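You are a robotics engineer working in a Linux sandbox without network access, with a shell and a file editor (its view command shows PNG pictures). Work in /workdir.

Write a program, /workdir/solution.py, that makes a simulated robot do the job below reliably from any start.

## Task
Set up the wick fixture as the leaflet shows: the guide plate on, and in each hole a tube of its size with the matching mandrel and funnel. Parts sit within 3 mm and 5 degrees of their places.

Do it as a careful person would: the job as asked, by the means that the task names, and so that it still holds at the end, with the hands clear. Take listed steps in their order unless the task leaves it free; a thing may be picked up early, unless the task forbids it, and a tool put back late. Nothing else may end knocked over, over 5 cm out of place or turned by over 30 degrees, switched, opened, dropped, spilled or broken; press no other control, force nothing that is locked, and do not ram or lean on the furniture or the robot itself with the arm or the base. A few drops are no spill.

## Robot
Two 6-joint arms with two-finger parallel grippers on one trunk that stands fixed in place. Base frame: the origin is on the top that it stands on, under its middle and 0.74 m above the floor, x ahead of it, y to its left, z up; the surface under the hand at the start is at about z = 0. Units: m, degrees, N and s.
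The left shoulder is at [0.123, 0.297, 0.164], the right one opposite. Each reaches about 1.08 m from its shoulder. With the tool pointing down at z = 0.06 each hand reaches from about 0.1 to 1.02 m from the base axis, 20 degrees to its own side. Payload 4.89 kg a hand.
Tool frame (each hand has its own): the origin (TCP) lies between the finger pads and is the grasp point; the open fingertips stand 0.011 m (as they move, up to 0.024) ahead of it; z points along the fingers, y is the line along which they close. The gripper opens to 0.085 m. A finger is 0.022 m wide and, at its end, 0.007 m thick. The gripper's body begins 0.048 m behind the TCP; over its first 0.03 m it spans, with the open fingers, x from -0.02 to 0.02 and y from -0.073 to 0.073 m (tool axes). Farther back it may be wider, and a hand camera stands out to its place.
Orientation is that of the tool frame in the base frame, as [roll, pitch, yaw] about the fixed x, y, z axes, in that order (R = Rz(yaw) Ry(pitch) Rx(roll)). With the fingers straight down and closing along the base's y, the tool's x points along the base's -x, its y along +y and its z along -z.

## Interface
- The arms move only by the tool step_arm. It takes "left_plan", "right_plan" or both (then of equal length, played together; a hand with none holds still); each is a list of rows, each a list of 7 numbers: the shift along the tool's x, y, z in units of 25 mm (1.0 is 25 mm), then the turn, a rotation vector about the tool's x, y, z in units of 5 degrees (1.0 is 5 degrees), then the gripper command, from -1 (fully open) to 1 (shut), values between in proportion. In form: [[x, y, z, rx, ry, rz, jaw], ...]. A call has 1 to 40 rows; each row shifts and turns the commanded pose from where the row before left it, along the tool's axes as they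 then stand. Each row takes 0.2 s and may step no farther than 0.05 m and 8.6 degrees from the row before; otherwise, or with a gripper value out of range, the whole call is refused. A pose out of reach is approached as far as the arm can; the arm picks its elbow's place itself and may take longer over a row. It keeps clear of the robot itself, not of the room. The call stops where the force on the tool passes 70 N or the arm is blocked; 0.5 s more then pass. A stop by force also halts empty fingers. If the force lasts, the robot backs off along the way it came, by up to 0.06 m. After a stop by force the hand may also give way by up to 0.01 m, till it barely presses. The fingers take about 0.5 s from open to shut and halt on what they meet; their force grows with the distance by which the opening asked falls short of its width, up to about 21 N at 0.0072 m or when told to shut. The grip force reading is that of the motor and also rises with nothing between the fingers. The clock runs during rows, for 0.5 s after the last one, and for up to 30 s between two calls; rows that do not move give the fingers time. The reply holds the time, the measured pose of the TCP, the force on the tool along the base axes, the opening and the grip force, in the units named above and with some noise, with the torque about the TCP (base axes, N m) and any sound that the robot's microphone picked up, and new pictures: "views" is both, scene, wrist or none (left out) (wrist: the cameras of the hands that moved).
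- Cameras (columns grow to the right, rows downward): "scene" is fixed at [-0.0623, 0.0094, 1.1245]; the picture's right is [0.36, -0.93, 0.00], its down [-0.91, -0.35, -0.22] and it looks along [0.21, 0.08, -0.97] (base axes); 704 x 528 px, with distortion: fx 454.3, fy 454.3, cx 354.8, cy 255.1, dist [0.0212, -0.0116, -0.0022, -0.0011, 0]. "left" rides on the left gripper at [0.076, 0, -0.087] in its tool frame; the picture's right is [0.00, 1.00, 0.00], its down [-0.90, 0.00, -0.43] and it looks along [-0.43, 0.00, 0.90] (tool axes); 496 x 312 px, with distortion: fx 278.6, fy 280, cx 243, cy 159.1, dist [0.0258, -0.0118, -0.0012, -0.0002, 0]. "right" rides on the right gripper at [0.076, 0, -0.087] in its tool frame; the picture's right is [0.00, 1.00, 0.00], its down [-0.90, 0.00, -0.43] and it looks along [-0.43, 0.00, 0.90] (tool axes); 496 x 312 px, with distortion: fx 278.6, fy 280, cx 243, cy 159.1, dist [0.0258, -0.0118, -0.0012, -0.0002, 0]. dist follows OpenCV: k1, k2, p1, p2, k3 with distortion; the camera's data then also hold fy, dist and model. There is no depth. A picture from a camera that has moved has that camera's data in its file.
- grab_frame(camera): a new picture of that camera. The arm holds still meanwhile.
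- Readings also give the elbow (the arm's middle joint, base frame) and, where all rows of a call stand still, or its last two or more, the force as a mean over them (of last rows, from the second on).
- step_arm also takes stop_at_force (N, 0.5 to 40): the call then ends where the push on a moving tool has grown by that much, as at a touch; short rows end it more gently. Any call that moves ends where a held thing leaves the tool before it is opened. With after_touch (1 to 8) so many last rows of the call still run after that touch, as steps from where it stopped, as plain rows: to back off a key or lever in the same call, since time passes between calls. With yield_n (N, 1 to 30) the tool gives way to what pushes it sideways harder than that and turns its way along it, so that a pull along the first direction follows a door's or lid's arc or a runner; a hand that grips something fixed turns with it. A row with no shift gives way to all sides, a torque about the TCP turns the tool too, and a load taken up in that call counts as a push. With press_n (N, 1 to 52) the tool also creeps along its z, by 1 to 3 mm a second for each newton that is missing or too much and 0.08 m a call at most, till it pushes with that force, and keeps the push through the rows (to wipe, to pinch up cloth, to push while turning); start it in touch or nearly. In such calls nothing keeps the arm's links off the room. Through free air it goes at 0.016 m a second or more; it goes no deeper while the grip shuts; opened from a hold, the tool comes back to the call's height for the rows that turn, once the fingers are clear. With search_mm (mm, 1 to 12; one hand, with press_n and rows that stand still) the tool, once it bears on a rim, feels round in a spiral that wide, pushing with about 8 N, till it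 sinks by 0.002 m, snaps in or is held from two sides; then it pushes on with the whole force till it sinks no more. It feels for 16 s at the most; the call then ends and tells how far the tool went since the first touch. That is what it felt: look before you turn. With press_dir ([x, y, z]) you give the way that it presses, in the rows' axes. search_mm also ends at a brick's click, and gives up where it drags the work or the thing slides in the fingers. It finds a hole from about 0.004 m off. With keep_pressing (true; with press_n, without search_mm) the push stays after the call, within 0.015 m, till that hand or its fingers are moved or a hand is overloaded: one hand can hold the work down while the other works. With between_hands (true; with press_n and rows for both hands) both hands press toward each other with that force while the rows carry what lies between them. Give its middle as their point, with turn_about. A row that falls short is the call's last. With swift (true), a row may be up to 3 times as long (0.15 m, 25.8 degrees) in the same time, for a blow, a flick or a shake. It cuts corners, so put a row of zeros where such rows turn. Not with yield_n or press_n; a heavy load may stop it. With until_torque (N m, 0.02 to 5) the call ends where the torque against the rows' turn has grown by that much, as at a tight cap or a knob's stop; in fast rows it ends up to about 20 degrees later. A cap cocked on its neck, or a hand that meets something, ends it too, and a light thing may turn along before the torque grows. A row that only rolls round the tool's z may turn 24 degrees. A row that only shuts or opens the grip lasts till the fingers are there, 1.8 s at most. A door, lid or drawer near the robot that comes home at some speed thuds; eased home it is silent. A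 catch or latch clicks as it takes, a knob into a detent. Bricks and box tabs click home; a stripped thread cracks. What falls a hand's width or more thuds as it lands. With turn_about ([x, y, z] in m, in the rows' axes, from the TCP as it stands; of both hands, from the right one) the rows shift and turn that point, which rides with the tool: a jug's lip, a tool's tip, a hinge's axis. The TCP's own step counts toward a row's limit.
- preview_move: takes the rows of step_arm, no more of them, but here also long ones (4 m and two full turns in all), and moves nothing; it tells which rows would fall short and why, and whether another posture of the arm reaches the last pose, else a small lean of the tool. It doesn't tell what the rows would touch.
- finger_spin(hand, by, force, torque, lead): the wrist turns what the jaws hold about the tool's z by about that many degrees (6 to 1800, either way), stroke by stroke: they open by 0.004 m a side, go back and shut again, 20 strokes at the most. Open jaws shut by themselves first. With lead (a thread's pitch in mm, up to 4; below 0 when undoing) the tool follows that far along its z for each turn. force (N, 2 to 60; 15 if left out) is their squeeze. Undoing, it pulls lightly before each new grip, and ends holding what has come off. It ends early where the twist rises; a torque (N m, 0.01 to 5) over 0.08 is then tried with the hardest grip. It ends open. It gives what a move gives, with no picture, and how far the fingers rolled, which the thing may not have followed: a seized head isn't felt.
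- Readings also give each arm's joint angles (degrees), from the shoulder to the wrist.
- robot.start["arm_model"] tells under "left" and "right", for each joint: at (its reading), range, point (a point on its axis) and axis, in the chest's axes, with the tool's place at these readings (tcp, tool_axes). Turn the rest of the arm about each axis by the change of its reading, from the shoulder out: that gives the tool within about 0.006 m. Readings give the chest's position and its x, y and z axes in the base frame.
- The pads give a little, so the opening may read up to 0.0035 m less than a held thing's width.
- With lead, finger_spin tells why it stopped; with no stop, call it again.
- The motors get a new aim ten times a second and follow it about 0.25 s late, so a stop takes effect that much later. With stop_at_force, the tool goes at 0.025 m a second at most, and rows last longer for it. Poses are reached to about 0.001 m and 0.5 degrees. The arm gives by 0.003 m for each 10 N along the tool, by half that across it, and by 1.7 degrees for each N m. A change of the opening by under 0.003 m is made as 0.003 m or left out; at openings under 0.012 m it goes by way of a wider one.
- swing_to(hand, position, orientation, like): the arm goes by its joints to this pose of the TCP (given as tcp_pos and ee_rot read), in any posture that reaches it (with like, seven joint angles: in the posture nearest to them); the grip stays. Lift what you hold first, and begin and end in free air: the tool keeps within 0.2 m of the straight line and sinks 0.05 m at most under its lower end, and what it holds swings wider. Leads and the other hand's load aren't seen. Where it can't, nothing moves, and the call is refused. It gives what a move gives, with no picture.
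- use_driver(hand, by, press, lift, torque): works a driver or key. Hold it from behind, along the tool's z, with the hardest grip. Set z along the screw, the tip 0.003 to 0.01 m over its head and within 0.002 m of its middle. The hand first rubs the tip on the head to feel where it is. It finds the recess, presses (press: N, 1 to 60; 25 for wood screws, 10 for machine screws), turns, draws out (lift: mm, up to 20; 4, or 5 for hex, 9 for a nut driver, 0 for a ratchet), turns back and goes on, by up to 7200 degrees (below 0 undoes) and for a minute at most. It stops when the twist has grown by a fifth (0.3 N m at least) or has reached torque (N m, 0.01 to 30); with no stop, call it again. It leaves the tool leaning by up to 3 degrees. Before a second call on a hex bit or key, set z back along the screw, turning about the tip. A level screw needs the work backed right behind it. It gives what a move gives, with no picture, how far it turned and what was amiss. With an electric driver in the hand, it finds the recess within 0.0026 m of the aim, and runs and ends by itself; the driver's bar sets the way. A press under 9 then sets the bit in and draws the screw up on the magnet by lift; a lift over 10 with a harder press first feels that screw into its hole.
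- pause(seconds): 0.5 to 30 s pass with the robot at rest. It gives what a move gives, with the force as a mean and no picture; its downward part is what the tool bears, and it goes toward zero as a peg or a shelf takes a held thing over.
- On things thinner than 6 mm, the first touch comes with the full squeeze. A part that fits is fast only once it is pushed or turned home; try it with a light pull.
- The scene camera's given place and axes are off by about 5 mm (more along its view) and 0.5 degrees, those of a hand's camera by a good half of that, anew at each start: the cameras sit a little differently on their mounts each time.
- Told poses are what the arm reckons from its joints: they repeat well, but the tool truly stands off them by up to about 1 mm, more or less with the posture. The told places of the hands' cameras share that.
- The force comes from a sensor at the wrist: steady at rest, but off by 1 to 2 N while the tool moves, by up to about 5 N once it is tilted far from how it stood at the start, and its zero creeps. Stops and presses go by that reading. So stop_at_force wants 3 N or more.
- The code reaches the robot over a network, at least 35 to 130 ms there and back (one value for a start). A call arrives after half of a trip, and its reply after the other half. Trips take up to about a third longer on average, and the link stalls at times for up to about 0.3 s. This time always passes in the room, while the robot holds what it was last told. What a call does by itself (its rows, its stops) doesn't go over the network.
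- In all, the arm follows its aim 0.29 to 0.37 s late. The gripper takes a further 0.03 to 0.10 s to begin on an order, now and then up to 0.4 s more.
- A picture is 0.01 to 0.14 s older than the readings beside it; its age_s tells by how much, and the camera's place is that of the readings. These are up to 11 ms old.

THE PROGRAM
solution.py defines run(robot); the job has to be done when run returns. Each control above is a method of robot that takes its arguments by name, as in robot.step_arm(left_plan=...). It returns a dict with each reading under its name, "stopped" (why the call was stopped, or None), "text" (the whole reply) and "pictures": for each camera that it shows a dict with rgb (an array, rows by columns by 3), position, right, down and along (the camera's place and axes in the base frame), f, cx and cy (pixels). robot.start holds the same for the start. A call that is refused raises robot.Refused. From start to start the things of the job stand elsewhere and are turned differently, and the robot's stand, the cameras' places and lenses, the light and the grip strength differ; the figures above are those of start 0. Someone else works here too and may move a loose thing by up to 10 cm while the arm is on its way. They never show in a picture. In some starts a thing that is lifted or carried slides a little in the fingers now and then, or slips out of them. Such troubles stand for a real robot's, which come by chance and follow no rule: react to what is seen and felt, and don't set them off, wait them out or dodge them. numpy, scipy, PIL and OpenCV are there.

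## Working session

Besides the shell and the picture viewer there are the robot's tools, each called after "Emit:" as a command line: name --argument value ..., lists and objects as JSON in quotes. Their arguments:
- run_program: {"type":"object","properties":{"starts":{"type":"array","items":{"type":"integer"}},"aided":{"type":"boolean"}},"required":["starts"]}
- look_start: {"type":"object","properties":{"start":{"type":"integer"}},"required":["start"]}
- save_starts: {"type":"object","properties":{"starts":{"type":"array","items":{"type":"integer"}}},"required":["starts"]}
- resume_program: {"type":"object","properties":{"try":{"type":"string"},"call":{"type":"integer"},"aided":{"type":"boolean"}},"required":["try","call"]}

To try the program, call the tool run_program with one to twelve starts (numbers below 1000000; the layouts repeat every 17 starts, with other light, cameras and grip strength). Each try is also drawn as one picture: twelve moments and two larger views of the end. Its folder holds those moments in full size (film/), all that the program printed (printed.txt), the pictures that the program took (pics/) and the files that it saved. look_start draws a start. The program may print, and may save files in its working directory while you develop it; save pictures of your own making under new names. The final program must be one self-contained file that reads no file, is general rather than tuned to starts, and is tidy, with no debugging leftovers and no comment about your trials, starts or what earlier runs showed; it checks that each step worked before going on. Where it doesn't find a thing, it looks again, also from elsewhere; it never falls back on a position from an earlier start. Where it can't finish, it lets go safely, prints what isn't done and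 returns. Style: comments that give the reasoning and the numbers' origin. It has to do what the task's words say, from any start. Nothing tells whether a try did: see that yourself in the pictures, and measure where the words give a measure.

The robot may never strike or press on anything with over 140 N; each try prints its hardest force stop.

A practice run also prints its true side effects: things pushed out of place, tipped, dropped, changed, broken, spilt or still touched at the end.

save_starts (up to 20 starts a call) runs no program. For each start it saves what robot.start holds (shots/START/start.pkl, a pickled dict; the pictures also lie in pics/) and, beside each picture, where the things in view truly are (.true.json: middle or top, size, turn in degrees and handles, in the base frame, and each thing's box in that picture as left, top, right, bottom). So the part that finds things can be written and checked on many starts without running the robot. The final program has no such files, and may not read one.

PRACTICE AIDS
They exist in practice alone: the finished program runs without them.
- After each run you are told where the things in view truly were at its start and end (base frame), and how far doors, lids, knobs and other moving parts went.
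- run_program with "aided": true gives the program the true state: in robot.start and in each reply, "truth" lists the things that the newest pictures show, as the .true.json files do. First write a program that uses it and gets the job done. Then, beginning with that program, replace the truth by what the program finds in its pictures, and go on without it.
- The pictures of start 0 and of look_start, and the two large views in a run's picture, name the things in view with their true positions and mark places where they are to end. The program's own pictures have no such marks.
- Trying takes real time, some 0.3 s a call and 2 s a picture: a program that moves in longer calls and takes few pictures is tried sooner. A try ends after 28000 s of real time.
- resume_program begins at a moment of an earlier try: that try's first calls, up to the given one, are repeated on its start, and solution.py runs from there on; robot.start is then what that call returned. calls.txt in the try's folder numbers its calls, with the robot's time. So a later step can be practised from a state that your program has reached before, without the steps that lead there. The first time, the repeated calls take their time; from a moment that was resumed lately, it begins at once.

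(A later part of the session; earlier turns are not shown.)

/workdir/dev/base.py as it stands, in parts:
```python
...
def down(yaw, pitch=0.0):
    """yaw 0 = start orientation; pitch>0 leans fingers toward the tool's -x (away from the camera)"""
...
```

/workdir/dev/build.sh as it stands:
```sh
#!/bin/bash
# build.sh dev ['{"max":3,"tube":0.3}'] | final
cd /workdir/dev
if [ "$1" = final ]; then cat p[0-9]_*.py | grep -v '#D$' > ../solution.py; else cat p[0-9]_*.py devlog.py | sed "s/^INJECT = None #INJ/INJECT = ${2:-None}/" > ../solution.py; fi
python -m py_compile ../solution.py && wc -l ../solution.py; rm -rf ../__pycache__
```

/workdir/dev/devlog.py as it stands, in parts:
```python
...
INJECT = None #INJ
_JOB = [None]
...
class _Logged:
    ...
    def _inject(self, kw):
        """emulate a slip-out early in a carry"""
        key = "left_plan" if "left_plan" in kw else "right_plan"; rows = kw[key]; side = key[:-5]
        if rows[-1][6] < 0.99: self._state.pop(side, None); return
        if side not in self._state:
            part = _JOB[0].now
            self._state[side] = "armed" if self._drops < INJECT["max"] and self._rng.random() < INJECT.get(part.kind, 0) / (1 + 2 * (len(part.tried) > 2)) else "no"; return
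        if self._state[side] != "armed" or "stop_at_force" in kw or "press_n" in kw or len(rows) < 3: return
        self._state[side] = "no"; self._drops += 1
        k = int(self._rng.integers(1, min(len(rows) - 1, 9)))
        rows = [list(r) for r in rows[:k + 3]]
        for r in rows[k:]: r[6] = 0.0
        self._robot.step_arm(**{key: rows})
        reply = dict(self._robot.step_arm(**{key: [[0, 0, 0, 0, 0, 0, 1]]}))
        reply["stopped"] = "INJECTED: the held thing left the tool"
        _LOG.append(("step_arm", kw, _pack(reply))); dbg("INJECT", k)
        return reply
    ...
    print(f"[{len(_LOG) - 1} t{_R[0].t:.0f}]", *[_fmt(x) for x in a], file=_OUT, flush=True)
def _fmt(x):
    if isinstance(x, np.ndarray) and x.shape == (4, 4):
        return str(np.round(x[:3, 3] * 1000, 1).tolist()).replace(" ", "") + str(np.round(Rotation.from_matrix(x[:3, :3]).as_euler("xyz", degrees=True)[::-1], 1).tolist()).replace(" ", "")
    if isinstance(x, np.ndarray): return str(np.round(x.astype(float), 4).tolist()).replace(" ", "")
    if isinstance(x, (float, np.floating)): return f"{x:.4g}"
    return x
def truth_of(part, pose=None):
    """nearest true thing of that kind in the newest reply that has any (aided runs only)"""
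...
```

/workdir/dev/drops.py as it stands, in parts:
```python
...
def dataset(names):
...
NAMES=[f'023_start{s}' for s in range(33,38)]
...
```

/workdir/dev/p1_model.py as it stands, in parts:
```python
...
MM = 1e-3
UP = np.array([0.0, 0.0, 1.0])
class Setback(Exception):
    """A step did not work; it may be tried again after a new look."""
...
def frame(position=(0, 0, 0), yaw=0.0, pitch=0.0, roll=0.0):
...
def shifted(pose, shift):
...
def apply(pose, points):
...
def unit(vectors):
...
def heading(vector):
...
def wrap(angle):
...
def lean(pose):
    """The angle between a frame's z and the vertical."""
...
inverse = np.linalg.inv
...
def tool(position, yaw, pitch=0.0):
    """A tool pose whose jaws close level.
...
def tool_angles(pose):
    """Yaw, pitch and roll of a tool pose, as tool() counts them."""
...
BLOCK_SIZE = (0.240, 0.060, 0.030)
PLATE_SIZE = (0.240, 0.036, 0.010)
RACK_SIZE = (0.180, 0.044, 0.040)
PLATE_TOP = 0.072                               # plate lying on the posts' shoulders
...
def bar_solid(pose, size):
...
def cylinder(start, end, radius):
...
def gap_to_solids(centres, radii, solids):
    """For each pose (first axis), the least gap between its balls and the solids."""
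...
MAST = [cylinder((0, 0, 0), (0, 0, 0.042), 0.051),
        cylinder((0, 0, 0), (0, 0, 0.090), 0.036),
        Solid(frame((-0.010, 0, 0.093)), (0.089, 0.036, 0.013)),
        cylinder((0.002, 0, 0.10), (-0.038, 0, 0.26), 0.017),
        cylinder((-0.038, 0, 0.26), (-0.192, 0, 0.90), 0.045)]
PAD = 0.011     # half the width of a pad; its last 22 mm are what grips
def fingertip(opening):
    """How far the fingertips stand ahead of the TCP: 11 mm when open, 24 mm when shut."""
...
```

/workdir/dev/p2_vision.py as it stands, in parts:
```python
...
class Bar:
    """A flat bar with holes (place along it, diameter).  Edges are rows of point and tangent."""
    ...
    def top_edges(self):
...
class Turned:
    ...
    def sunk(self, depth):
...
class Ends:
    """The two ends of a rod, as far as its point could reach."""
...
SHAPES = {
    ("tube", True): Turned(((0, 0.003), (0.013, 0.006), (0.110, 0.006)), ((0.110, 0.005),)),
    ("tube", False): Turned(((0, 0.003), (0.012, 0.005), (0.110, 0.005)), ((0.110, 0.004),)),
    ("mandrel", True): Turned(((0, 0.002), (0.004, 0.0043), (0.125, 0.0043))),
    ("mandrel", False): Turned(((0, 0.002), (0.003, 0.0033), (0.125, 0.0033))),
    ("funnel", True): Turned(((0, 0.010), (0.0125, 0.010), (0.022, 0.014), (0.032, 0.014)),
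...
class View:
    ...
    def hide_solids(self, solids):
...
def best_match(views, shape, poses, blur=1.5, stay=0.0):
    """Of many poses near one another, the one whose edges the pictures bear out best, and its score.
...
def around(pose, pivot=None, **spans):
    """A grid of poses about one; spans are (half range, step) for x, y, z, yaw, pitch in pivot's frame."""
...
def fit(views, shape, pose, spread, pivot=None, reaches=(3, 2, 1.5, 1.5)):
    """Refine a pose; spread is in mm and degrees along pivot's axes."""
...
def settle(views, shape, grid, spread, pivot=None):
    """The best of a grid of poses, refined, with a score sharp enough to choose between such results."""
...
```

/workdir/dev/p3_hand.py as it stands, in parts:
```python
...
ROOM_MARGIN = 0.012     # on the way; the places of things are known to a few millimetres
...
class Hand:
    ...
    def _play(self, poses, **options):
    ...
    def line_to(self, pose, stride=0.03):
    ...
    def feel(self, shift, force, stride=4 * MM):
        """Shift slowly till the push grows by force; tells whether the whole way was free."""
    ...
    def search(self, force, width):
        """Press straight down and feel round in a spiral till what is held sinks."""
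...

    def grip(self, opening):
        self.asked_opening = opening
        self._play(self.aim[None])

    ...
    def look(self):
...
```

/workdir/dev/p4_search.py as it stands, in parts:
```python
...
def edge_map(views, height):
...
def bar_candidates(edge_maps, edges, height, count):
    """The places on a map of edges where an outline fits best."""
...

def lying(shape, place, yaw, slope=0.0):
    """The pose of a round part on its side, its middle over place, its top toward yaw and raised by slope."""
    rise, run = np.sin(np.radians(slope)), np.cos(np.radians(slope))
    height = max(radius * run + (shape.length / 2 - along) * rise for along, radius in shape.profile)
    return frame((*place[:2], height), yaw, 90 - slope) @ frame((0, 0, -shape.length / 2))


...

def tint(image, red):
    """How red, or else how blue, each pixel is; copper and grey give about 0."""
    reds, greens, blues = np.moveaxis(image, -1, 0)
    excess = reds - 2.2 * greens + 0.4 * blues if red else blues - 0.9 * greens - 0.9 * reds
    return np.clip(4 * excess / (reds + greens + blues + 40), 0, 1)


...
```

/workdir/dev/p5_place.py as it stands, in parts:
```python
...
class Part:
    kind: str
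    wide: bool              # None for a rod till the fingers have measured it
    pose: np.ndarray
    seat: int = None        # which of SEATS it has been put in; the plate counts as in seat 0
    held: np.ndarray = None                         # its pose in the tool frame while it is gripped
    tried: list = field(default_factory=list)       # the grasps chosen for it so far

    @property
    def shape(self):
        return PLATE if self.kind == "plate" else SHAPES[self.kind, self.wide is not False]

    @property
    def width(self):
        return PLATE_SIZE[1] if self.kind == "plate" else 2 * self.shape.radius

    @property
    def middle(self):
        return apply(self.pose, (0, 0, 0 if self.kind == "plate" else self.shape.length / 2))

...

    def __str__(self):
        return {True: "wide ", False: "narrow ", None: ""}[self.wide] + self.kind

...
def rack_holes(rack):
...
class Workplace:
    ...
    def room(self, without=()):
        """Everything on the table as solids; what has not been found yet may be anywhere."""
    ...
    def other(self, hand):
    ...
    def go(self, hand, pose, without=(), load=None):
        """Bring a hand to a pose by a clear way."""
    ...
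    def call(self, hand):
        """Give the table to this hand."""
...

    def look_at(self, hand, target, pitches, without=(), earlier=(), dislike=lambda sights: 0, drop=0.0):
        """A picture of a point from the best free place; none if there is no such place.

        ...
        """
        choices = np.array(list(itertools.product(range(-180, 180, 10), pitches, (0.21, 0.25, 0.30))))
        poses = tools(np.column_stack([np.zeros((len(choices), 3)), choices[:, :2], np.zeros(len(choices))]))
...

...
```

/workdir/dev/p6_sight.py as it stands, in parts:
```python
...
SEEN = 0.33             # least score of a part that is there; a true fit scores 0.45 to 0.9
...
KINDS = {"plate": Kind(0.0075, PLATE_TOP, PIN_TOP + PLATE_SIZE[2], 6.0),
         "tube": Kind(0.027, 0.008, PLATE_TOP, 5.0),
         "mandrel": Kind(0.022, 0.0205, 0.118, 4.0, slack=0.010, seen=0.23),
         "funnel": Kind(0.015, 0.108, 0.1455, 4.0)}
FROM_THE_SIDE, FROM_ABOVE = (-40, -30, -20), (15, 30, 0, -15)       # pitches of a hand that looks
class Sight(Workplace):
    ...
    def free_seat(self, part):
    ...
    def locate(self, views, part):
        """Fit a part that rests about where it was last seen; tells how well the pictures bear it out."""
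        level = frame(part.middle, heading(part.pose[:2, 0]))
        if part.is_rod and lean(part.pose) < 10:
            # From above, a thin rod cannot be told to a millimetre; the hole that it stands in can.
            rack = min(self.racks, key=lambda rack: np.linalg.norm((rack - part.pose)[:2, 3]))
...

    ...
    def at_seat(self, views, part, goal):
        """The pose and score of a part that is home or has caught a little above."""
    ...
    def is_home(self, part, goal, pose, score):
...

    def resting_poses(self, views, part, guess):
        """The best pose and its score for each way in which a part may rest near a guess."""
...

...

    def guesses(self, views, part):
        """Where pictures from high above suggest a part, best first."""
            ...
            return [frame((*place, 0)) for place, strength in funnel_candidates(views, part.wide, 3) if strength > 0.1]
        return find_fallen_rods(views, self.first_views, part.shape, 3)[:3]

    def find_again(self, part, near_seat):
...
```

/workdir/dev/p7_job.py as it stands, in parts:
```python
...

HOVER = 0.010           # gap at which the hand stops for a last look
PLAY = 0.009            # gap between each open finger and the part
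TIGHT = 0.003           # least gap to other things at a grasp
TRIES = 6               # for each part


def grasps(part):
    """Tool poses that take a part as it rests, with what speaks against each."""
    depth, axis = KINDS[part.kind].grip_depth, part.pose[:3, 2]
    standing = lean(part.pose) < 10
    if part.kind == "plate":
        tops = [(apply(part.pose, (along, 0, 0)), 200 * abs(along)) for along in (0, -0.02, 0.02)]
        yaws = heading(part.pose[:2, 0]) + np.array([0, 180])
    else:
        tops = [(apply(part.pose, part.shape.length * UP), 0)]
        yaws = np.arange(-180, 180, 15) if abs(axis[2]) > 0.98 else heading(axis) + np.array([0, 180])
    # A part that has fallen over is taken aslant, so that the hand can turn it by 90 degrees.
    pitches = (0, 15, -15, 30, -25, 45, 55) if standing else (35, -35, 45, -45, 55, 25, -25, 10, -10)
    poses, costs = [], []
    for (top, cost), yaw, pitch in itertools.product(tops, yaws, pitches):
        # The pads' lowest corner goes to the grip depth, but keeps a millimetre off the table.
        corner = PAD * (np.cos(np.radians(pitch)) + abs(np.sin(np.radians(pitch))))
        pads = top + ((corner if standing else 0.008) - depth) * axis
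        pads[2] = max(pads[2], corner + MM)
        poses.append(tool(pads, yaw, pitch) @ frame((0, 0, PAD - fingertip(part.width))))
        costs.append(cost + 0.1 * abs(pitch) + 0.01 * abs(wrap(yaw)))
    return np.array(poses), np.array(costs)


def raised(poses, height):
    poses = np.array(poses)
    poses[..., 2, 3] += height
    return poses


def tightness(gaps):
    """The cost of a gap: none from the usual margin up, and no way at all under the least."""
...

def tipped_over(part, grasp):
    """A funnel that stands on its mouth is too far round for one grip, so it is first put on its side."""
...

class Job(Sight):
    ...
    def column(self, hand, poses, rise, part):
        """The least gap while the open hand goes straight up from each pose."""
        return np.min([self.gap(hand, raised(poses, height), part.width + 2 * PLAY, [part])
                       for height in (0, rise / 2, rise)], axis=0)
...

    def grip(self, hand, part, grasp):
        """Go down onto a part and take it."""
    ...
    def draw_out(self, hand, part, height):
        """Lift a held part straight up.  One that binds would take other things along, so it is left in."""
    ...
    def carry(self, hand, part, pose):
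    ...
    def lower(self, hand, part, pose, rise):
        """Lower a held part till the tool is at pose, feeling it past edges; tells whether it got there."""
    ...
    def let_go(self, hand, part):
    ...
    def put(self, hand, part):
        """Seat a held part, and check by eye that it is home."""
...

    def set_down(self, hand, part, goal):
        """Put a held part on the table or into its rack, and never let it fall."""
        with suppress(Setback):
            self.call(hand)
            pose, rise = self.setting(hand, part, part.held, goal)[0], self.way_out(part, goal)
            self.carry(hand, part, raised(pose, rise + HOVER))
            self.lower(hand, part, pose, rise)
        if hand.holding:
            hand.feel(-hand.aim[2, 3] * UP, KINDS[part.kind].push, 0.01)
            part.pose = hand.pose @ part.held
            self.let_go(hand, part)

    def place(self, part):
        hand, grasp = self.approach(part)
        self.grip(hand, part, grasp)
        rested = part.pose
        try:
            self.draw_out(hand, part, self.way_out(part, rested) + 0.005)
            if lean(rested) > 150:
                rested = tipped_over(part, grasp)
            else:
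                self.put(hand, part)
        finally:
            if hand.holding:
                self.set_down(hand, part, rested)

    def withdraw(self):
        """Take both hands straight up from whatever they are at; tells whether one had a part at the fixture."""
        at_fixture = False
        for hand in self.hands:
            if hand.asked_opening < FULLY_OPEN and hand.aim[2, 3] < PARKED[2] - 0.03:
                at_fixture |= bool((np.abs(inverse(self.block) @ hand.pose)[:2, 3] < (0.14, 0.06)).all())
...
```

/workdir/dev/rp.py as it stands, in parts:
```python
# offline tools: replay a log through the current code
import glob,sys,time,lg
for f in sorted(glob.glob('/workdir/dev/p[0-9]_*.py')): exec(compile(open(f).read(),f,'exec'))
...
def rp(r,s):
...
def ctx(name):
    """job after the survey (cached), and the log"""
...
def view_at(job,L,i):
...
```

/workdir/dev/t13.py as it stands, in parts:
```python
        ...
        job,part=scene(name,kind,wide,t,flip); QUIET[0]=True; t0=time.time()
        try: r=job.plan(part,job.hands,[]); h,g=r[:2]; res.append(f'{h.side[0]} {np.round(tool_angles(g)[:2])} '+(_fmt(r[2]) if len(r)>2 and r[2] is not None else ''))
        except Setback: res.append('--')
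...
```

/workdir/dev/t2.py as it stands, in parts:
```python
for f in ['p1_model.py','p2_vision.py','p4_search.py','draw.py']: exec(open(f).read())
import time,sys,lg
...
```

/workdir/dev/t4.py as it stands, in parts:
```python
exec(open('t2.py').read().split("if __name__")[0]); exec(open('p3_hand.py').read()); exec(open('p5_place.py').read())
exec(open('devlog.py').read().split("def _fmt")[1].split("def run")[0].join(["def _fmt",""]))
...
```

```bash
cd /workdir/dev; python - <<'EOF'
s=open('p4_search.py').read()
old=s[s.index('def lying('):s.index('def tint(')]
new='''def lying(shape, place, yaw, slope=None):
    """The pose of a round part on its side, its middle over place and its top toward yaw.

    slope is how far that top is raised; left out, it rests on the table alone, which tips a funnel.
    """
    if slope is None:
        slope = 10 if shape.profile[-1][1] > shape.profile[1][1] else 0
    rise, run = np.sin(np.radians(slope)), np.cos(np.radians(slope))
    height = max(radius * run + (shape.length / 2 - along) * rise for along, radius in shape.profile)
    return frame((*place[:2], height), yaw, 90 - slope) @ frame((0, 0, -shape.length / 2))


def level_at(shape, pose):
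    """The level frame at the middle of a fallen part, with x toward its top."""
    return frame(apply(pose, shape.length / 2 * UP), heading(pose[:2, 2]))


def find_fallen_rods(views, earlier, shape):
    """Rough poses of a rod that lies or leans where the earlier pictures show none, best first."""
    outline = Bar((shape.length, 2 * shape.radius, 0)).top_edges()
    matches = []
    for height in shape.radius + np.array([0, 0.018, 0.035, PLATE_TOP]):
        (now, seen), (before, seen_before) = edge_map(views, height), edge_map(earlier, height)
        for level in bar_candidates(((now - before) * seen_before, seen), outline, height, 3):
            pose = level @ frame(pitch=90) @ frame((0, 0, -shape.length / 2))
            pose, score = best_match(views, shape, around(pose, level, y=(0.004, 0.001), yaw=(3, 1.5)))
            matches.append((pose, score - max(best_match(earlier, shape, [pose])[1], 0)))
    found = []
    for pose, score in sorted(matches, key=lambda match: -match[1]):
        if score > 0.15 and all(np.linalg.norm((level_at(shape, pose) - level_at(shape, other))[:2, 3]) > 0.04 for other in found):
            found.append(pose)
            dbg("   fallen", level_at(shape, pose), score)  #D
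    return found


def fit_fallen_rod(views, shape, pose, flat):
    """A fallen rod's pose and score.  Its sides fit either way round, so its ends alone tell which is the point."""
    def refined(pose):
        return fit(views, shape, pose, (3, 2, 0.1, 0.05, 0.2, 2) if flat else (3, 2, 2, 0.05, 2, 2), level_at(shape, pose))[0]

    free = {} if flat else dict(z=(0.006, 0.002), pitch=(4.5, 1.5))
    pose, _ = best_match(views, shape, around(pose, level_at(shape, pose), y=(0.003, 0.001), yaw=(3, 1), **free))
    pose, ends, ways = refined(pose), Ends(shape), []
    for way in (pose, pose @ frame(shape.length * UP, roll=180)):
        way = refined(best_match(views, shape, around(way, z=(0.030, 0.002)))[0])
        ways.append(refined(best_match(views, ends, around(way, z=(0.008, 0.0005)), blur=1.0)[0]))
    dbg("   ends", flat, [round(best_match(views, ends, [way], blur=0.7)[1], 2) for way in ways], [round(best_match(views, shape, [way], blur=1.0)[1], 2) for way in ways])  #D
    pose = max(ways, key=lambda way: best_match(views, ends, [way], blur=0.7)[1])
    return best_match(views, shape, [pose], blur=1.0)


def match_fallen_rod(views, shape, guess):
    """The pose and score of a rod within a few centimetres of a guess: on the table, leaning, or on something."""
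    level = level_at(shape, guess)
    rests = [lying(shape, level[:3, 3], heading(level[:2, 0]), slope) for slope in sorted(range(-50, 51, 5), key=abs)]
    rests += [shifted(rests[0], height * UP) for height in (BLOCK_SIZE[2], RACK_SIZE[2], PLATE_TOP)]
    rough = [best_match(views, shape, around(rest, level, x=(0.036, 0.012), y=(0.018, 0.003), yaw=(15, 3)), blur=2.5)
             for rest in rests]
    flat, score = fit_fallen_rod(views, shape, rough[0][0], True)
    others = [fit_fallen_rod(views, shape, pose, False) for pose, _ in sorted(rough, key=lambda match: -match[1])[:3]]
    # With more freedom any outline fits a little better, so another pose has to fit clearly better.
    best = max(others, key=lambda match: match[1])
    return best if best[1] > score + 0.05 else (flat, score)


'''
open('p4_search.py','w').write(s.replace(old,new))

s=open('p6_sight.py').read()
old=s[s.index("    def resting_poses("):s.index("    def guesses(")]
new='''    def resting_pose(self, views, part, guess):
        """The pose and score of a part near a guess, in whichever way it has come to rest."""
        shape = part.shape
        if part.kind == "plate":
            grid = around(guess, x=(0.010, 0.002), y=(0.010, 0.002), yaw=(3, 1))
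            return settle(views, shape, grid, (3, 3, 0.1, 0.05, 0.05, 2))
        if part.kind == "funnel":
            level = frame(apply(guess, shape.length / 2 * UP))
            ways = [frame((*level[:2, 3], 0)), frame((*level[:2, 3], shape.length), pitch=180)]
            ways += [lying(shape, level[:2, 3], yaw) for yaw in range(0, 360, 15)]
            return max((settle(views, shape, around(way, level, x=(0.014, 0.002), y=(0.014, 0.002)), (2, 2, 0.1, 0.05, 0.05, 8), level)
                        for way in ways), key=lambda match: match[1])
        if lean(guess) > 10:
            return match_fallen_rod(views, shape, guess)
        grid = around(guess, x=(0.002, 0.001), y=(0.002, 0.001), pitch=(2, 1), roll=(2, 1))
        return guess, best_match(views, shape.sunk(RACK_SIZE[2]), grid, blur=1.0)[1]

    def examine(self, part, guess, seat=None):
        """Look closely from three sides whether a part is about there, or in that seat, and how."""
        part.pose = guess
        target = part.middle + (0.03 * UP if part.is_rod and not part.fallen else 0)
        for hand in sorted(self.hands, key=lambda hand: -target[1] * hand.arm.inward):
            self.call(hand)
            views = []
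            for _ in range(3):
                # Only views across a fallen rod tell how high it lies.
                views += self.look_at(hand, target, FROM_ABOVE if seat is None else FROM_THE_SIDE + (0,), [part], views,
                                      lambda sights: 10 * part.fallen * np.abs(sights @ guess[:3, 2]))
            if len(views) > 1:
                break
        else:
            return False
        if seat is not None:
            part.pose, score = self.at_seat(views, part, guess)
            part.seat = seat if self.is_home(part, guess, part.pose, score) else None
        else:
            part.pose, score = self.resting_pose(views, part, guess)
            if part.is_rod and part.fallen and score > SEEN:
                # A mandrel's point is 3 mm long, a mere 4 pixels in those pictures.
                for end in apply(part.pose, [(0, 0, 0), part.shape.length * UP]):
                    views += self.look_at(hand, end, FROM_ABOVE, [part], distances=(0.145, 0.17, 0.20))
                part.pose, score = self.resting_pose(views, part, part.pose)
        dbg("examined", part, part.pose, lean(part.pose), score, len(views), truth_of(part))  #D
        return score > SEEN or part.seat is not None

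'''
s=s.replace(old,new)
s=s.replace('''        return find_fallen_rods(views, self.first_views, part.shape, 3)[:3]
''','''        holes = [hole for hole in rack_holes(self.racks[part.kind == "mandrel"])
                 if all(np.linalg.norm((hole - other.pose)[:2, 3]) > 0.01 for other in self.parts if other is not part)]
        return find_fallen_rods(views, self.first_views, part.shape)[:3] + holes
''')
s=s.replace("if part.is_rod and lean(part.pose) < 10:\n            # From above","if part.is_rod and not part.fallen:\n            # From above")
open('p6_sight.py','w').write(s)

s=open('p5_place.py').read()
s=s.replace('''    def __str__(self):
        return {True''','''    @property
    def fallen(self):
        return self.kind != "plate" and lean(self.pose) > 10

    @property
    def opening(self):
        """The fingers' opening on the way to it and back: less room to spare where it may lie in a corner."""
        return self.width + 2 * (0.005 if self.fallen else 0.009)

    def __str__(self):
        return {True''')
s=s.replace("dislike=lambda sights: 0, drop=0.0):","dislike=lambda sights: 0, drop=0.0,\n                distances=(0.21, 0.25, 0.30)):")
s=s.replace("pitches, (0.21, 0.25, 0.30))))","pitches, distances)))")
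open('p5_place.py','w').write(s)
EOF
cat > t11.py <<'EOF'
exec(open('/workdir/dev/rp.py').read())
rng=np.random.default_rng(0); QUIET[0]=True
for name,calls,kind,wide in [('018_start56',(1284,1287,1290),'tube',False),('018_start56',(1490,1493,1496),'tube',False),('022_start29',(346,349,352),'mandrel',False),('022_start29',(346,349,352,356,359),'mandrel',False),('022_start31',(219,222,225),'tube',True),('022_start32',(287,290,293),'tube',False)]:
    job,L=ctx(name); QUIET[0]=True
    calls=[c for c in calls if L[c][0]=='grab_frame']
    views=[view_at(job,L,i) for i in calls]
    t=[t for c in calls for t in L[c][2]['truth'] if kind in t['name'] and t['tilt']>20][0]
    c=np.array(t['centre']); yaw=t['yaw']+90; shape=SHAPES[kind,wide]
    print('true',c,yaw,len(views))
    for k in range(2):
        g=apply(frame(c,yaw),(rng.uniform(-.04,.04),rng.uniform(-.015,.015),0)); gy=yaw+rng.uniform(-10,10)+180*(k%2)
        t0=time.time(); QUIET[0]=k>0
        w,s=match_fallen_rod(views,shape,lying(shape,g,gy))
        print('  ',np.round((apply(w,shape.length/2*UP)-c)*1000,1).tolist(),round(wrap(heading(w[:2,2])-yaw)),round(90-lean(w),1),round(s,2),round(time.time()-t0))
EOF
python t11.py 2>&1 | grep -v Warn
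cat > t12.py <<'EOF'
exec(open('/workdir/dev/drops.py').read().split("\nif __na"+"me__")[0])
for d in dataset(NAMES):
    QUIET[0]=True
    job=d['job']; t=d['t']; c=np.array(t['centre']); shape=SHAPES[d['kind'],d['wide']]
    for v in d['views']+d['earlier']: v.hide_solids([bar_solid(job.block, BLOCK_SIZE)] + [bar_solid(rack, RACK_SIZE) for rack in job.racks])
    out=[]; _d=dbg
    def dbg(*a): out.append(a[2])
    t0=time.time(); found=find_fallen_rods(d['views'],d['earlier'],shape); dt=time.time()-t0; dbg=_d
    print(d['name'][-2:],d['call'],d['kind'][:3],t['tilt'],[(round(s,2),np.round(1000*(inverse(frame(c,t['yaw']+90))@level_at(shape,p))[:2,3]).astype(int).tolist(),round((heading(p[:2,2])-t['yaw'])%180-90)) for s,p in zip(out,found)],round(dt))
EOF
python t12.py 2>&1 | grep -v "Warn\|return\|found="
```

```text
true [0.482 0.266 0.005] -27.0 3
[1290]    ends True [0.3, 0.25] [0.55, 0.53]
[1290]    ends False [0.32, 0.25] [0.56, 0.53]
[1290]    ends False [0.32, 0.25] [0.56, 0.53]
[1290]    ends False [0.32, 0.25] [0.56, 0.53]
   [-0.2, 0.4, 0.1] 1 0.0 0.55 3
   [-0.2, 0.4, 0.1] 1 0.1 0.54 3
true [0.57  0.227 0.005] -28.0 3
[1496]    ends True [0.3, 0.22] [0.57, 0.51]
[1496]    ends False [0.36, 0.22] [0.6, 0.52]
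[1496]    ends False [0.36, 0.22] [0.6, 0.52]
[1496]    ends False [0.36, 0.22] [0.6, 0.52]
   [1.0, 0.2, 0.1] 0 0.1 0.57 4
   [1.0, 0.2, 0.1] 0 0.0 0.57 4
true [ 0.356 -0.215  0.005] 182.0 3
[352]    ends True [0.05, 0.04] [0.28, 0.28]
[352]    ends False [0.19, 0.18] [0.29, 0.27]
[352]    ends False [0.2, 0.18] [0.28, 0.24]
[352]    ends False [0.19, 0.18] [0.29, 0.27]
   [-1.3, 2.5, -1.7] 4 0.0 0.28 3
   [-8.3, 1.3, -1.7] 178 0.0 0.28 3
true [ 0.356 -0.215  0.005] 182.0 5
[359]    ends True [-0.0, 0.05] [0.31, 0.33]
[359]    ends False [-0.0, -0.06] [0.38, 0.34]
[359]    ends False [-0.01, -0.06] [0.37, 0.34]
[359]    ends False [-0.0, -0.05] [0.37, 0.36]
   [-15.8, -1.9, -1.7] -179 0.2 0.33 6
   [-15.8, -1.9, -1.7] -179 0.2 0.33 5
true [0.425 0.079 0.006] 103.0 3
[225]    ends True [0.32, 0.46] [0.62, 0.67]
[225]    ends False [0.27, 0.44] [0.6, 0.67]
[225]    ends False [0.27, 0.44] [0.6, 0.67]
[225]    ends False [0.19, 0.35] [0.51, 0.61]
   [0.2, 0.4, 0.2] -180 -0.1 0.67 4
   [0.2, 0.4, 0.2] -180 -0.1 0.68 4
true [0.305 0.003 0.077] 268.0 3
[293]    ends True [0.07, 0.06] [0.28, 0.29]
[293]    ends False [0.08, 0.09] [0.26, 0.28]
[293]    ends False [0.1, 0.07] [0.29, 0.27]
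[293]    ends False [0.08, 0.14] [0.27, 0.3]
   [17.7, 3.3, -72.0] 0 -0.1 0.28 4
   [-11.4, -28.3, -28.2] -179 1.1 0.41 3
33 109 tub 90 [(0.49, [-2, 1], -2)] 5
33 196 tub 90 [(0.39, [-2, 1], 2), (0.17, [38, 3], -2)] 5
33 282 tub 115 [(0.62, [1, 0], 56)] 4
33 369 tub 90 [(0.65, [2, -2], -1), (0.57, [66, 187], -22), (0.31, [10, 207], -12), (0.28, [-46, 12], 2), (0.25, [56, 18], 6)] 4
33 412 man 90 [(0.5, [-3, 1], -2), (0.21, [-55, 4], -3), (0.18, [44, 4], 5)] 4
34 111 tub 90 [(0.53, [4, 2], 1), (0.18, [42, 40], -4)] 4
34 197 tub 90 [(0.54, [-3, 1], 1), (0.33, [51, 1], -3)] 4
34 283 tub 90 [(0.34, [8, 3], 4)] 4
34 327 man 90 [(0.54, [-1, 1], -1), (0.29, [38, 18], -3)] 4
34 370 tub 90 [(0.45, [-5, 0], -2), (0.28, [50, 1], 11)] 5
34 413 man 90 [(0.28, [4, -4], 3), (0.23, [-48, -4], 0)] 5
35 109 tub 90 [(0.61, [-1, 0], 0)] 5
35 195 tub 70 [(0.7, [-1, -2], 11), (0.17, [-40, -22], 10)] 5
35 367 tub 90 [(0.58, [0, 0], 2)] 5
36 108 tub 90 [(0.53, [0, -1], -1), (0.28, [71, -3], -16)] 5
36 194 tub 90 [(0.41, [1, 2], 0), (0.17, [-53, 4], -2)] 5
36 337 tub 90 [(0.59, [0, 1], -2), (0.37, [47, 0], -2), (0.24, [45, -348], 78)] 4
37 108 tub 90 [(0.5, [0, 1], -1), (0.15, [-513, -385], 75)] 4
37 151 man 90 [(0.46, [-1, 2], 1), (0.27, [420, 662], -25), (0.24, [12, 42], 5), (0.18, [377, 690], -19), (0.15, [-46, -4], 2)] 4
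37 237 man 90 [(0.68, [-3, 0], 0)] 4
37 281 tub 90 [(0.47, [3, 4], -5)] 4
37 367 tub 90 [(0.53, [1, 0], -1), (0.35, [-39, -27], 1), (0.17, [44, -6], 2)] 4
37 410 man 71 [(0.64, [-6, -2], 48), (0.36, [12, 34], 61)] 4
```

```bash
cd /workdir/dev; cp p7_job.py old_p7_v2.txt; python - <<'EOF'
s=open('p4_search.py').read()
s=s.replace("x=(0.036, 0.012), y=(0.018, 0.003), yaw=(15, 3)), blur=2.5)","x=(0.024, 0.008), y=(0.012, 0.002), yaw=(12, 2)), blur=2.0)")
open('p4_search.py','w').write(s)

s=open('p3_hand.py').read()
s=s.replace('''    def grip(self, opening):
''','''    def wipe(self, shift, force):
        """Shift sideways while pressing straight down."""
        poses = np.array([shifted(self.aim, shift * share) for share in np.linspace(0, 1, 12)])
        self._play(poses, press_n=force, press_dir=(-self.aim[2, :3]).tolist())
        self.aim = self.pose.copy()

    def grip(self, opening):
''')
open('p3_hand.py','w').write(s)

s=open('p7_job.py').read()
old=s[s.index("HOVER = 0.010"):s.index("def raised(")]
new='''HOVER = 0.010           # gap at which the hand stops for a last look
TIGHT = 0.003           # least gap to other things at a grasp
TRIES = 10              # for each part; one that has fallen into a corner takes five


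def grasps(part, anywhere=False):
    """Tool poses that take a part as it rests, with what speaks against each.

    To go into the fixture it is held by its top; to be laid elsewhere it may be held anywhere.
    """
    depth, axis = KINDS[part.kind].grip_depth, part.pose[:3, 2]
    if part.kind == "plate":
        tops = [(apply(part.pose, (along, 0, 0)), 200 * abs(along)) for along in (0, -0.02, 0.02)]
        yaws = heading(part.pose[:2, 0]) + np.array([0, 180])
    else:
        shares = np.linspace(1, 0.25, 5) if anywhere and part.is_rod and part.fallen else [1]
        tops = [(apply(part.pose, share * part.shape.length * UP), 10 * abs(share - 0.625)) for share in shares]
        yaws = np.arange(-180, 180, 15) if abs(axis[2]) > 0.98 else heading(axis) + np.array([0, 180])
    # A part that has fallen over is taken aslant, so that the hand can turn it by 90 degrees.
    pitches = (35, -35, 45, -45, 55, 25, -25) if part.fallen and not anywhere else (0, 15, -15, 30, -25, 45, 55)
    poses, costs = [], []
    for (top, cost), yaw, pitch in itertools.product(tops, yaws, pitches):
        # The pads' lowest corner goes to the grip depth, but keeps a millimetre off the table.
        corner = PAD * (np.cos(np.radians(pitch)) + abs(np.sin(np.radians(pitch))))
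        pads = top + ((0.008 if part.fallen else corner) - depth) * axis
        pads[2] = max(pads[2], corner + MM)
        poses.append(tool(pads, yaw, pitch) @ frame((0, 0, PAD - fingertip(part.width))))
        costs.append(cost + 0.1 * abs(pitch) + 0.01 * abs(wrap(yaw)))
    return np.array(poses), np.array(costs)


'''
s=s.replace(old,new)
old=s[s.index("def tipped_over("):s.index("    def grip(self, hand, part, grasp)")]
new='''class NoGrasp(Setback):
    """There is no room for a hand at a part."""


@dataclass
class Plan:
    cost: float
    hand: Hand = None
    grasp: np.ndarray = None
    stopover: np.ndarray = None     # where a part is laid that cannot go straight to its seat


class Job(Sight):
    """Takes the parts to the fixture, one by one."""

    # -- choosing how to hold a part

    def column(self, hand, poses, rise, part):
        """The least gap while the open hand goes straight up from each pose."""
        return np.min([self.gap(hand, raised(poses, height), part.opening, [part])
                       for height in (0, rise / 2, rise)], axis=0)

    def way_out(self, part, pose):
        """How far a part at this pose has to rise to be free of what it stands in or on."""
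        heights = np.arange(0.02, 0.13, 0.005)
        balls = part.balls(pose)
        free = gap_to_solids(balls[:, :3] + heights[:, None, None] * UP, balls[:, 3], self.room([part])) > HOVER
        return heights[free.argmax()]

    def setting(self, hand, part, held, goal):
        """The best tool pose that has a held part at its goal, and its cost; round parts may be turned at will."""
        if part.kind == "plate":
            turns = (0, 180)
        else:
            # On its side, it is turned so that the jaws are level.
            turns = range(0, 360, 15) if lean(goal) < 10 else np.array([90, 270]) - heading(held[1, :2])
        poses = np.array([goal @ frame(yaw=turn) for turn in turns]) @ inverse(held)
        yaws, pitches, _ = np.transpose([tool_angles(pose) for pose in poses])
        costs = tightness(self.column(hand, poses, self.way_out(part, goal), part)) + 0.03 * np.abs(yaws)
        costs[(poses[:, 2, 2] > -0.4) | (np.abs(pitches) > 66)] = np.inf
        return poses[costs.argmin()], costs.min()

    def options(self, part, hands, anywhere=False):
        """The grasps for which there is room, best first; ones like those that have failed come later."""
        poses, costs = grasps(part, anywhere)
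        plans = []
        for hand in hands:
            total = costs + tightness(self.column(hand, poses, KINDS[part.kind].grip_depth + HOVER, part))
            # Other things being equal, each hand keeps to its own side.
            total += 2 * (part.pose[1, 3] * hand.arm.inward < 0)
            for failed in part.tried:
                total += 6 * (failed.hand is hand) * (np.abs(poses - failed.grasp)[:, :3].sum(axis=(1, 2)) < 0.1)
            plans += [Plan(cost, hand, pose) for cost, pose in zip(total, poses) if np.isfinite(cost)]
        return sorted(plans, key=lambda plan: plan.cost)

    def cheapest(self, part, options, goal):
        """The option that best serves both ends of the trip to a goal."""
        best = Plan(np.inf)
        for option in options:
            if option.cost < best.cost:
                cost = option.cost + self.setting(option.hand, part, inverse(option.grasp) @ part.pose, goal)[1]
                best = min(best, Plan(cost, option.hand, option.grasp), key=lambda plan: plan.cost)
        return best

    def stopovers(self, part, goal):
        """Poses on free table, nearest first, from which a part could be taken to its goal."""
        places = [(x, self.block[1, 3] + y) for x in np.arange(0.15, self.leaflet[0, 3] + 0.1, 0.06) for y in np.arange(-0.48, 0.5, 0.06)]
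        solids = self.room([part]) + MAST + [cylinder(hand.arm.base, hand.arm.base + UP, 0.075) for hand in self.hands]
        for place in sorted(places, key=lambda place: np.linalg.norm(place - part.middle[:2])):
            for yaw in range(0, 360, 45):
                pose = frame((*place, PLATE_SIZE[2]), yaw) if part.kind == "plate" else lying(part.shape, place, yaw)
                laid, balls = Part(part.kind, part.wide, pose), part.balls(pose)
                # It may roll a little when it is let go.
                if (gap_to_solids(balls[None, :, :3], balls[:, 3], solids)[0] > 0.04
                        and self.cheapest(laid, self.options(laid, self.hands)[:12], goal).cost < 16):
                    yield pose

    def plan(self, part, hands):
        """How to take a part to its seat, or else to a place from which that can be done."""
        seat = self.free_seat(part)
        if seat is None:
            raise Setback(f"there is no seat left for a {part}")
        goal = self.goal(self.block, part, seat)
        plan = self.cheapest(part, self.options(part, hands), goal)
        if plan.hand is None:
            options = self.options(part, hands, anywhere=True)[:40]
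            for stopover in itertools.islice(self.stopovers(part, goal), 30 if options else 0):
                plan = self.cheapest(part, options, stopover)
                if plan.hand is not None:
                    plan.stopover = stopover
                    break
            else:
                raise NoGrasp(f"no hand can take the {part} where it is")
        dbg("plan", part, plan.hand.side, plan.cost, plan.grasp[:3, 3], tool_angles(plan.grasp), plan.stopover)  #D
        return plan

    # -- moving a part

    def roll_out(self, part):
        """Roll a part that lies too near to something into the open, under the shut fingertips.

        It comes along by half of the stroke, so the stroke is twice what they reach beyond it.
        """
        balls = part.balls(part.pose)
        across = unit(np.cross(UP, part.pose[:3, 2]))
        way = max(across, -across, key=lambda way: gap_to_solids(balls[None, :, :3] + 0.01 * way, balls[:, 3], self.room([part]))[0])
        choices = list(itertools.product((0.004, 0.008, 0.012, 0.018), balls[::2], (0, 180)))
        poses = np.array([tool(ball[:3] + part.shape.radius * UP + (PAD - beyond) * way, heading(way) + turn)
                          @ frame((0, 0, -fingertip(0))) for beyond, ball, turn in choices])
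        strokes = np.array([2 * beyond * way for beyond, _, _ in choices])
        ends = np.array([shifted(pose, stroke) for pose, stroke in zip(poses, strokes)])
        options = []
        for hand in self.hands:
            gaps = np.min([self.gap(hand, each, 0, [part]) for each in (poses, raised(poses, 0.03), ends)], axis=0)
            options += [(5 * max(2 - gap / MM, 0) - beyond / MM + 100 * np.linalg.norm(ball[:3] - part.middle), gap, hand, pose, stroke)
                        for gap, (beyond, ball, _), pose, stroke in zip(gaps, choices, poses, strokes)]
        _, gap, hand, pose, stroke = min(options, key=lambda option: option[0])
        dbg("roll out", hand.side, gap, pose, stroke)  #D
        # The way down is felt, so fingers that graze the leaflet on it do no harm.
        if gap < -0.006:
            return
        self.call(hand)
        hand.grip(0.0)
        self.go(hand, raised(pose, 0.03))
        hand.feel(-0.036 * UP, 3.0, 2 * MM)
        hand.wipe(stroke, 3.0)
        part.pose = shifted(part.pose, stroke / 2)

    def approach(self, part):
        """Bring an open hand over a part, looking twice on the way; returns the plan for it."""
        above = 0.045 if part.fallen else KINDS[part.kind].grip_depth + HOVER
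        plan = self.plan(part, self.hands)
        hand = plan.hand
        try:
            self.call(hand)
            stands = np.array([raised(plan.grasp, above) @ frame((0, 0, -0.05)), raised(plan.grasp, above + 0.05)])
            self.go(hand, stands[int(self.gap(hand, stands[:1], hand.opening)[0] < ROOM_MARGIN)])
            hand.grip(part.opening)
            views = [self.look(hand, [part])]
            if self.locate(views, part) < 0.4:
                raise Setback(f"the {part} is not where it was")
            plan = self.plan(part, [hand])
            self.go(hand, raised(plan.grasp, above))
        finally:
            part.tried.append(plan)
        views.append(self.look(hand, [part]))
        before = part.pose
        if self.locate(views[1:], part) < 0.4 or np.linalg.norm((part.pose - before)[:3, 3]) > 5 * MM:
            raise Setback(f"the {part} has moved")
        self.locate(views, part)
        poses, _ = grasps(part, plan.stopover is not None)
        plan.grasp = poses[np.linalg.norm((poses - plan.grasp)[:, :3], axis=(1, 2)).argmin()]
        hand.line_to(raised(plan.grasp, above))
        return plan

'''
s=s.replace(old,new)
s=s.replace("part.width + 2 * PLAY","part.opening")
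old=s[s.index("    def set_down("):s.index("    def withdraw(")]
new='''    def set_down(self, hand, part, goal):
        """Put a held part on the table or into its rack, and never let it fall."""
        with suppress(Setback):
            self.call(hand)
            pose, rise = self.setting(hand, part, part.held, goal)[0], self.way_out(part, goal)
            self.carry(hand, part, raised(pose, rise + HOVER))
            if part.is_rod and lean(goal) < 10:
                self.lower(hand, part, pose, rise)
        if hand.holding:
            hand.feel(-hand.aim[2, 3] * UP, KINDS[part.kind].push)
            part.pose = hand.pose @ part.held
            self.let_go(hand, part)

    def place(self, part):
        try:
            plan = self.approach(part)
        except NoGrasp:
            if part.fallen:
                self.roll_out(part)
            raise
        hand, rested = plan.hand, part.pose
        self.grip(hand, part, plan.grasp)
        try:
            self.draw_out(hand, part, self.way_out(part, rested) + 0.005)
            if plan.stopover is None:
                self.put(hand, part)
        finally:
            if hand.holding:
                self.set_down(hand, part, rested if plan.stopover is None else plan.stopover)

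'''
s=s.replace(old,new)
open('p7_job.py','w').write(s)
s=open('p5_place.py').read()
s=s.replace("# the grasps chosen for it so far","# the plans made for it so far")
open('p5_place.py','w').write(s)
s=open('t13.py').read()
s=s.replace("try: r=job.plan(part,job.hands,[]); h,g=r[:2]; res.append(f'{h.side[0]} {np.round(tool_angles(g)[:2])} '+(_fmt(r[2]) if len(r)>2 and r[2] is not None else ''))",
"try: r=job.plan(part,job.hands); h,g=r.hand,r.grasp; res.append(f'{h.side[0]} {np.round(tool_angles(g)[:2])} '+(str(np.round(level_at(part.shape,r.stopover)[:2,3],2))+str(round(heading(r.stopover[:2,2]))) if r.stopover is not None else ''))")
open('t13.py','w').write(s)
EOF
python t13.py 2>&1 | grep -v "Warn\|return\|found="
```

```text
33 109 tube [0.41, 0.088, 0.005] 4.0 ['--', 0, '--', 0]
33 196 tube [0.234, 0.35, 0.005] -83.0 ['l [ 7. 30.] [0.21 0.32]0', 0, 'l [ 7. 15.] [0.21 0.2 ]45', 5]
33 369 tube [0.222, 0.235, 0.006] 169.0 ['l [-101.   25.] ', 0, 'l [ 79. -25.] [0.21 0.26]-135', 1]
33 412 mandrel [0.3, -0.076, 0.034] -160.0 ['r [-70.  -0.] [ 0.21 -0.16]135', 1, 'r [-70.  -0.] [ 0.21 -0.16]135', 1]
34 111 tube [0.276, 0.513, 0.005] 147.0 ['l [57. 15.] [0.27 0.53]135', 1, 'l [57. 25.] ', 0]
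34 197 tube [0.493, 0.417, 0.006] 73.0 ['l [163.  30.] [0.51 0.47]45', 0, 'l [-17. -25.] [0.51 0.47]45', 0]
34 283 tube [0.459, 0.217, 0.005] 7.0 ['--', 0, '--', 0]
34 327 mandrel [0.23, 0.136, 0.005] 180.0 ['l [ 90. -45.] ', 0, 'l [90. -0.] [0.15 0.11]0', 1]
34 370 tube [0.439, 0.25, 0.006] -9.0 ['l [81. -0.] [0.33 0.41]90', 1, 'l [-99.  25.] ', 0]
34 413 mandrel [0.479, -0.117, 0.004] 150.0 ['r [-120.   -0.] [ 0.51 -0.13]-45', 1, 'r [60.  0.] [ 0.51 -0.13]-45', 1]
35 109 tube [0.487, 0.262, 0.006] 131.0 ['l [41. 15.] [0.57 0.33]180', 2, 'l [41. 25.] ', 0]
35 367 tube [0.442, 0.011, 0.006] 146.0 ['l [-124.   -0.] [0.27 0.15]45', 1, 'r [56. -0.] [0.27 0.15]45', 1]
36 108 tube [0.351, 0.094, 0.005] -139.0 ['l [-49.  -0.] [ 0.33 -0.04]90', 0, 'l [-49.  -0.] [ 0.33 -0.04]90', 0]
36 194 tube [0.387, 0.361, 0.005] -89.0 ['l [ 1. 25.] ', 0, 'l [ 1. 15.] [0.39 0.38]90', 0]
36 337 tube [0.311, 0.131, 0.006] 18.0 ['l [-72. -15.] [0.15 0.14]-90', 1, 'l [-72.  15.] [0.15 0.14]-90', 1]
37 108 tube [0.424, -0.052, 0.005] -11.0 ['--', 0, '--', 0]
37 151 mandrel [0.254, -0.378, 0.004] -93.0 ['r [-3. 15.] [ 0.21 -0.32]45', 1, 'r [-3. 15.] [ 0.27 -0.56]45', 6]
37 237 mandrel [0.198, -0.097, 0.005] -172.0 ['r [98. -0.] [ 0.15 -0.14]180', 1, 'l [98. 55.] ', 0]
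37 281 tube [0.326, 0.045, 0.006] 8.0 ['r [-82.  -0.] [0.21 0.04]90', 0, 'l [-82. -15.] [0.27 0.16]-90', 1]
37 367 tube [0.144, 0.163, 0.005] -5.0 ['l [85. -0.] [0.15 0.16]0', 0, 'l [-95.  25.] ', 0]
30 0 tube [0.322, 0.33, 0.005] -151 ['l [-61.  -0.] [0.33 0.37]90', 0, 'l [-61.  -0.] [0.33 0.37]90', 1]
31 0 tube [0.425, 0.079, 0.006] 13 ['l [103.  25.] ', 0, 'l [-77. -25.] [0.39 0.07]-90', 0]
32 0 tube [0.305, 0.003, 0.077] 178 ['--', 0, '--', 0]
```

```bash
cd /workdir/dev; python - <<'EOF'
s=open('devlog.py').read()
s=s.replace("INJECT.get(part.kind, 0) / (1 + 2 * (len(part.tried) > 2))","INJECT.get(part.kind, 0) / (1 + 5 * (len(part.tried) > INJECT.get('again', 1)))")
s=s.replace("k = int(self._rng.integers(1, min(len(rows) - 1, 9)))","k = int(self._rng.integers(0, 5)) + 2 * (_JOB[0].now.kind == 'mandrel'); k = min(k, len(rows) - 2)")
s=s.replace("def _fmt(x):\n","import warnings as _w; _w.filterwarnings('ignore', 'Gimbal')\ndef _fmt(x):\n")
open('devlog.py','w').write(s)
s=open('rp.py').read()
s=s.replace("import glob,sys,time,lg","import glob,sys,time,lg,warnings; warnings.filterwarnings('ignore','Gimbal')")
open('rp.py','w').write(s)
EOF
cat > rec.py <<'EOF'
import sys,re,glob
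# the story of each recovery, compactly
for d in sys.argv[1:]:
  for f in sorted(glob.glob(f'/workdir/runs/{d}*/debug.txt')):
    print('==',f.split('/')[-2]); on=False; line=''
    for l in open(f):
        m=re.match(r'\[(\d+) t(\d+)\]\s+(\S+)\s*(.*)',l)
        if not m:
            if 'Error' in l or 'File' in l: print(l.strip()[:200])
            continue
        i,t,k,r=m.groups(); T=re.search(r'T\[(\w+) (\[.*?\]) tilt (\d+)',r); tt=f'{re.sub(r"\.\d","",T[2])}t{T[3]}' if T else ''
        if k=='SETBACK':
            why=r.split(' T[')[0].split(' T-')[0]
            why='INJ '+' '.join(why.split()[:2]) if 'INJECTED' in why else 'SLIP '+why[:14] if 'left the tool' in why else why[-46:]
            if not on: line=f'{i} '
            line+=f' <{why}>'; on=True
        elif not on: continue
        elif k=='examined':
            q=re.search(r'\] (\S+) (\S+) (\d) T',r)
            if q and float(q[2])>0.25: line+=f' X{i} l{float(q[1]):.0f} s{float(q[2]):.2f} {tt}'
            else: line+=' x'
        elif k=='ends' and r.startswith('True'): line+=' e'+re.search(r'\[(.*?)\]',r)[1].replace(' ','').replace('0.','.')
        elif k=='plan' and not line.endswith(('P','S')): line+=' P' if r.endswith('None') else ' S'
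        elif k=='roll': line+=f' ROLL{i}'
        elif k=='check' and 'tilt' in r and float(re.search(r'\] (\S+) T',r)[1])>0.3: print(line,f'=> {i} t{T[3]}'); on=False; line=''
    if line: print(line,'=> ??')
EOF
./build.sh dev '{"max":9,"tube":0.6,"mandrel":0.7,"funnel":0.6,"plate":0.8}'
```

```text
1953 ../solution.py
```

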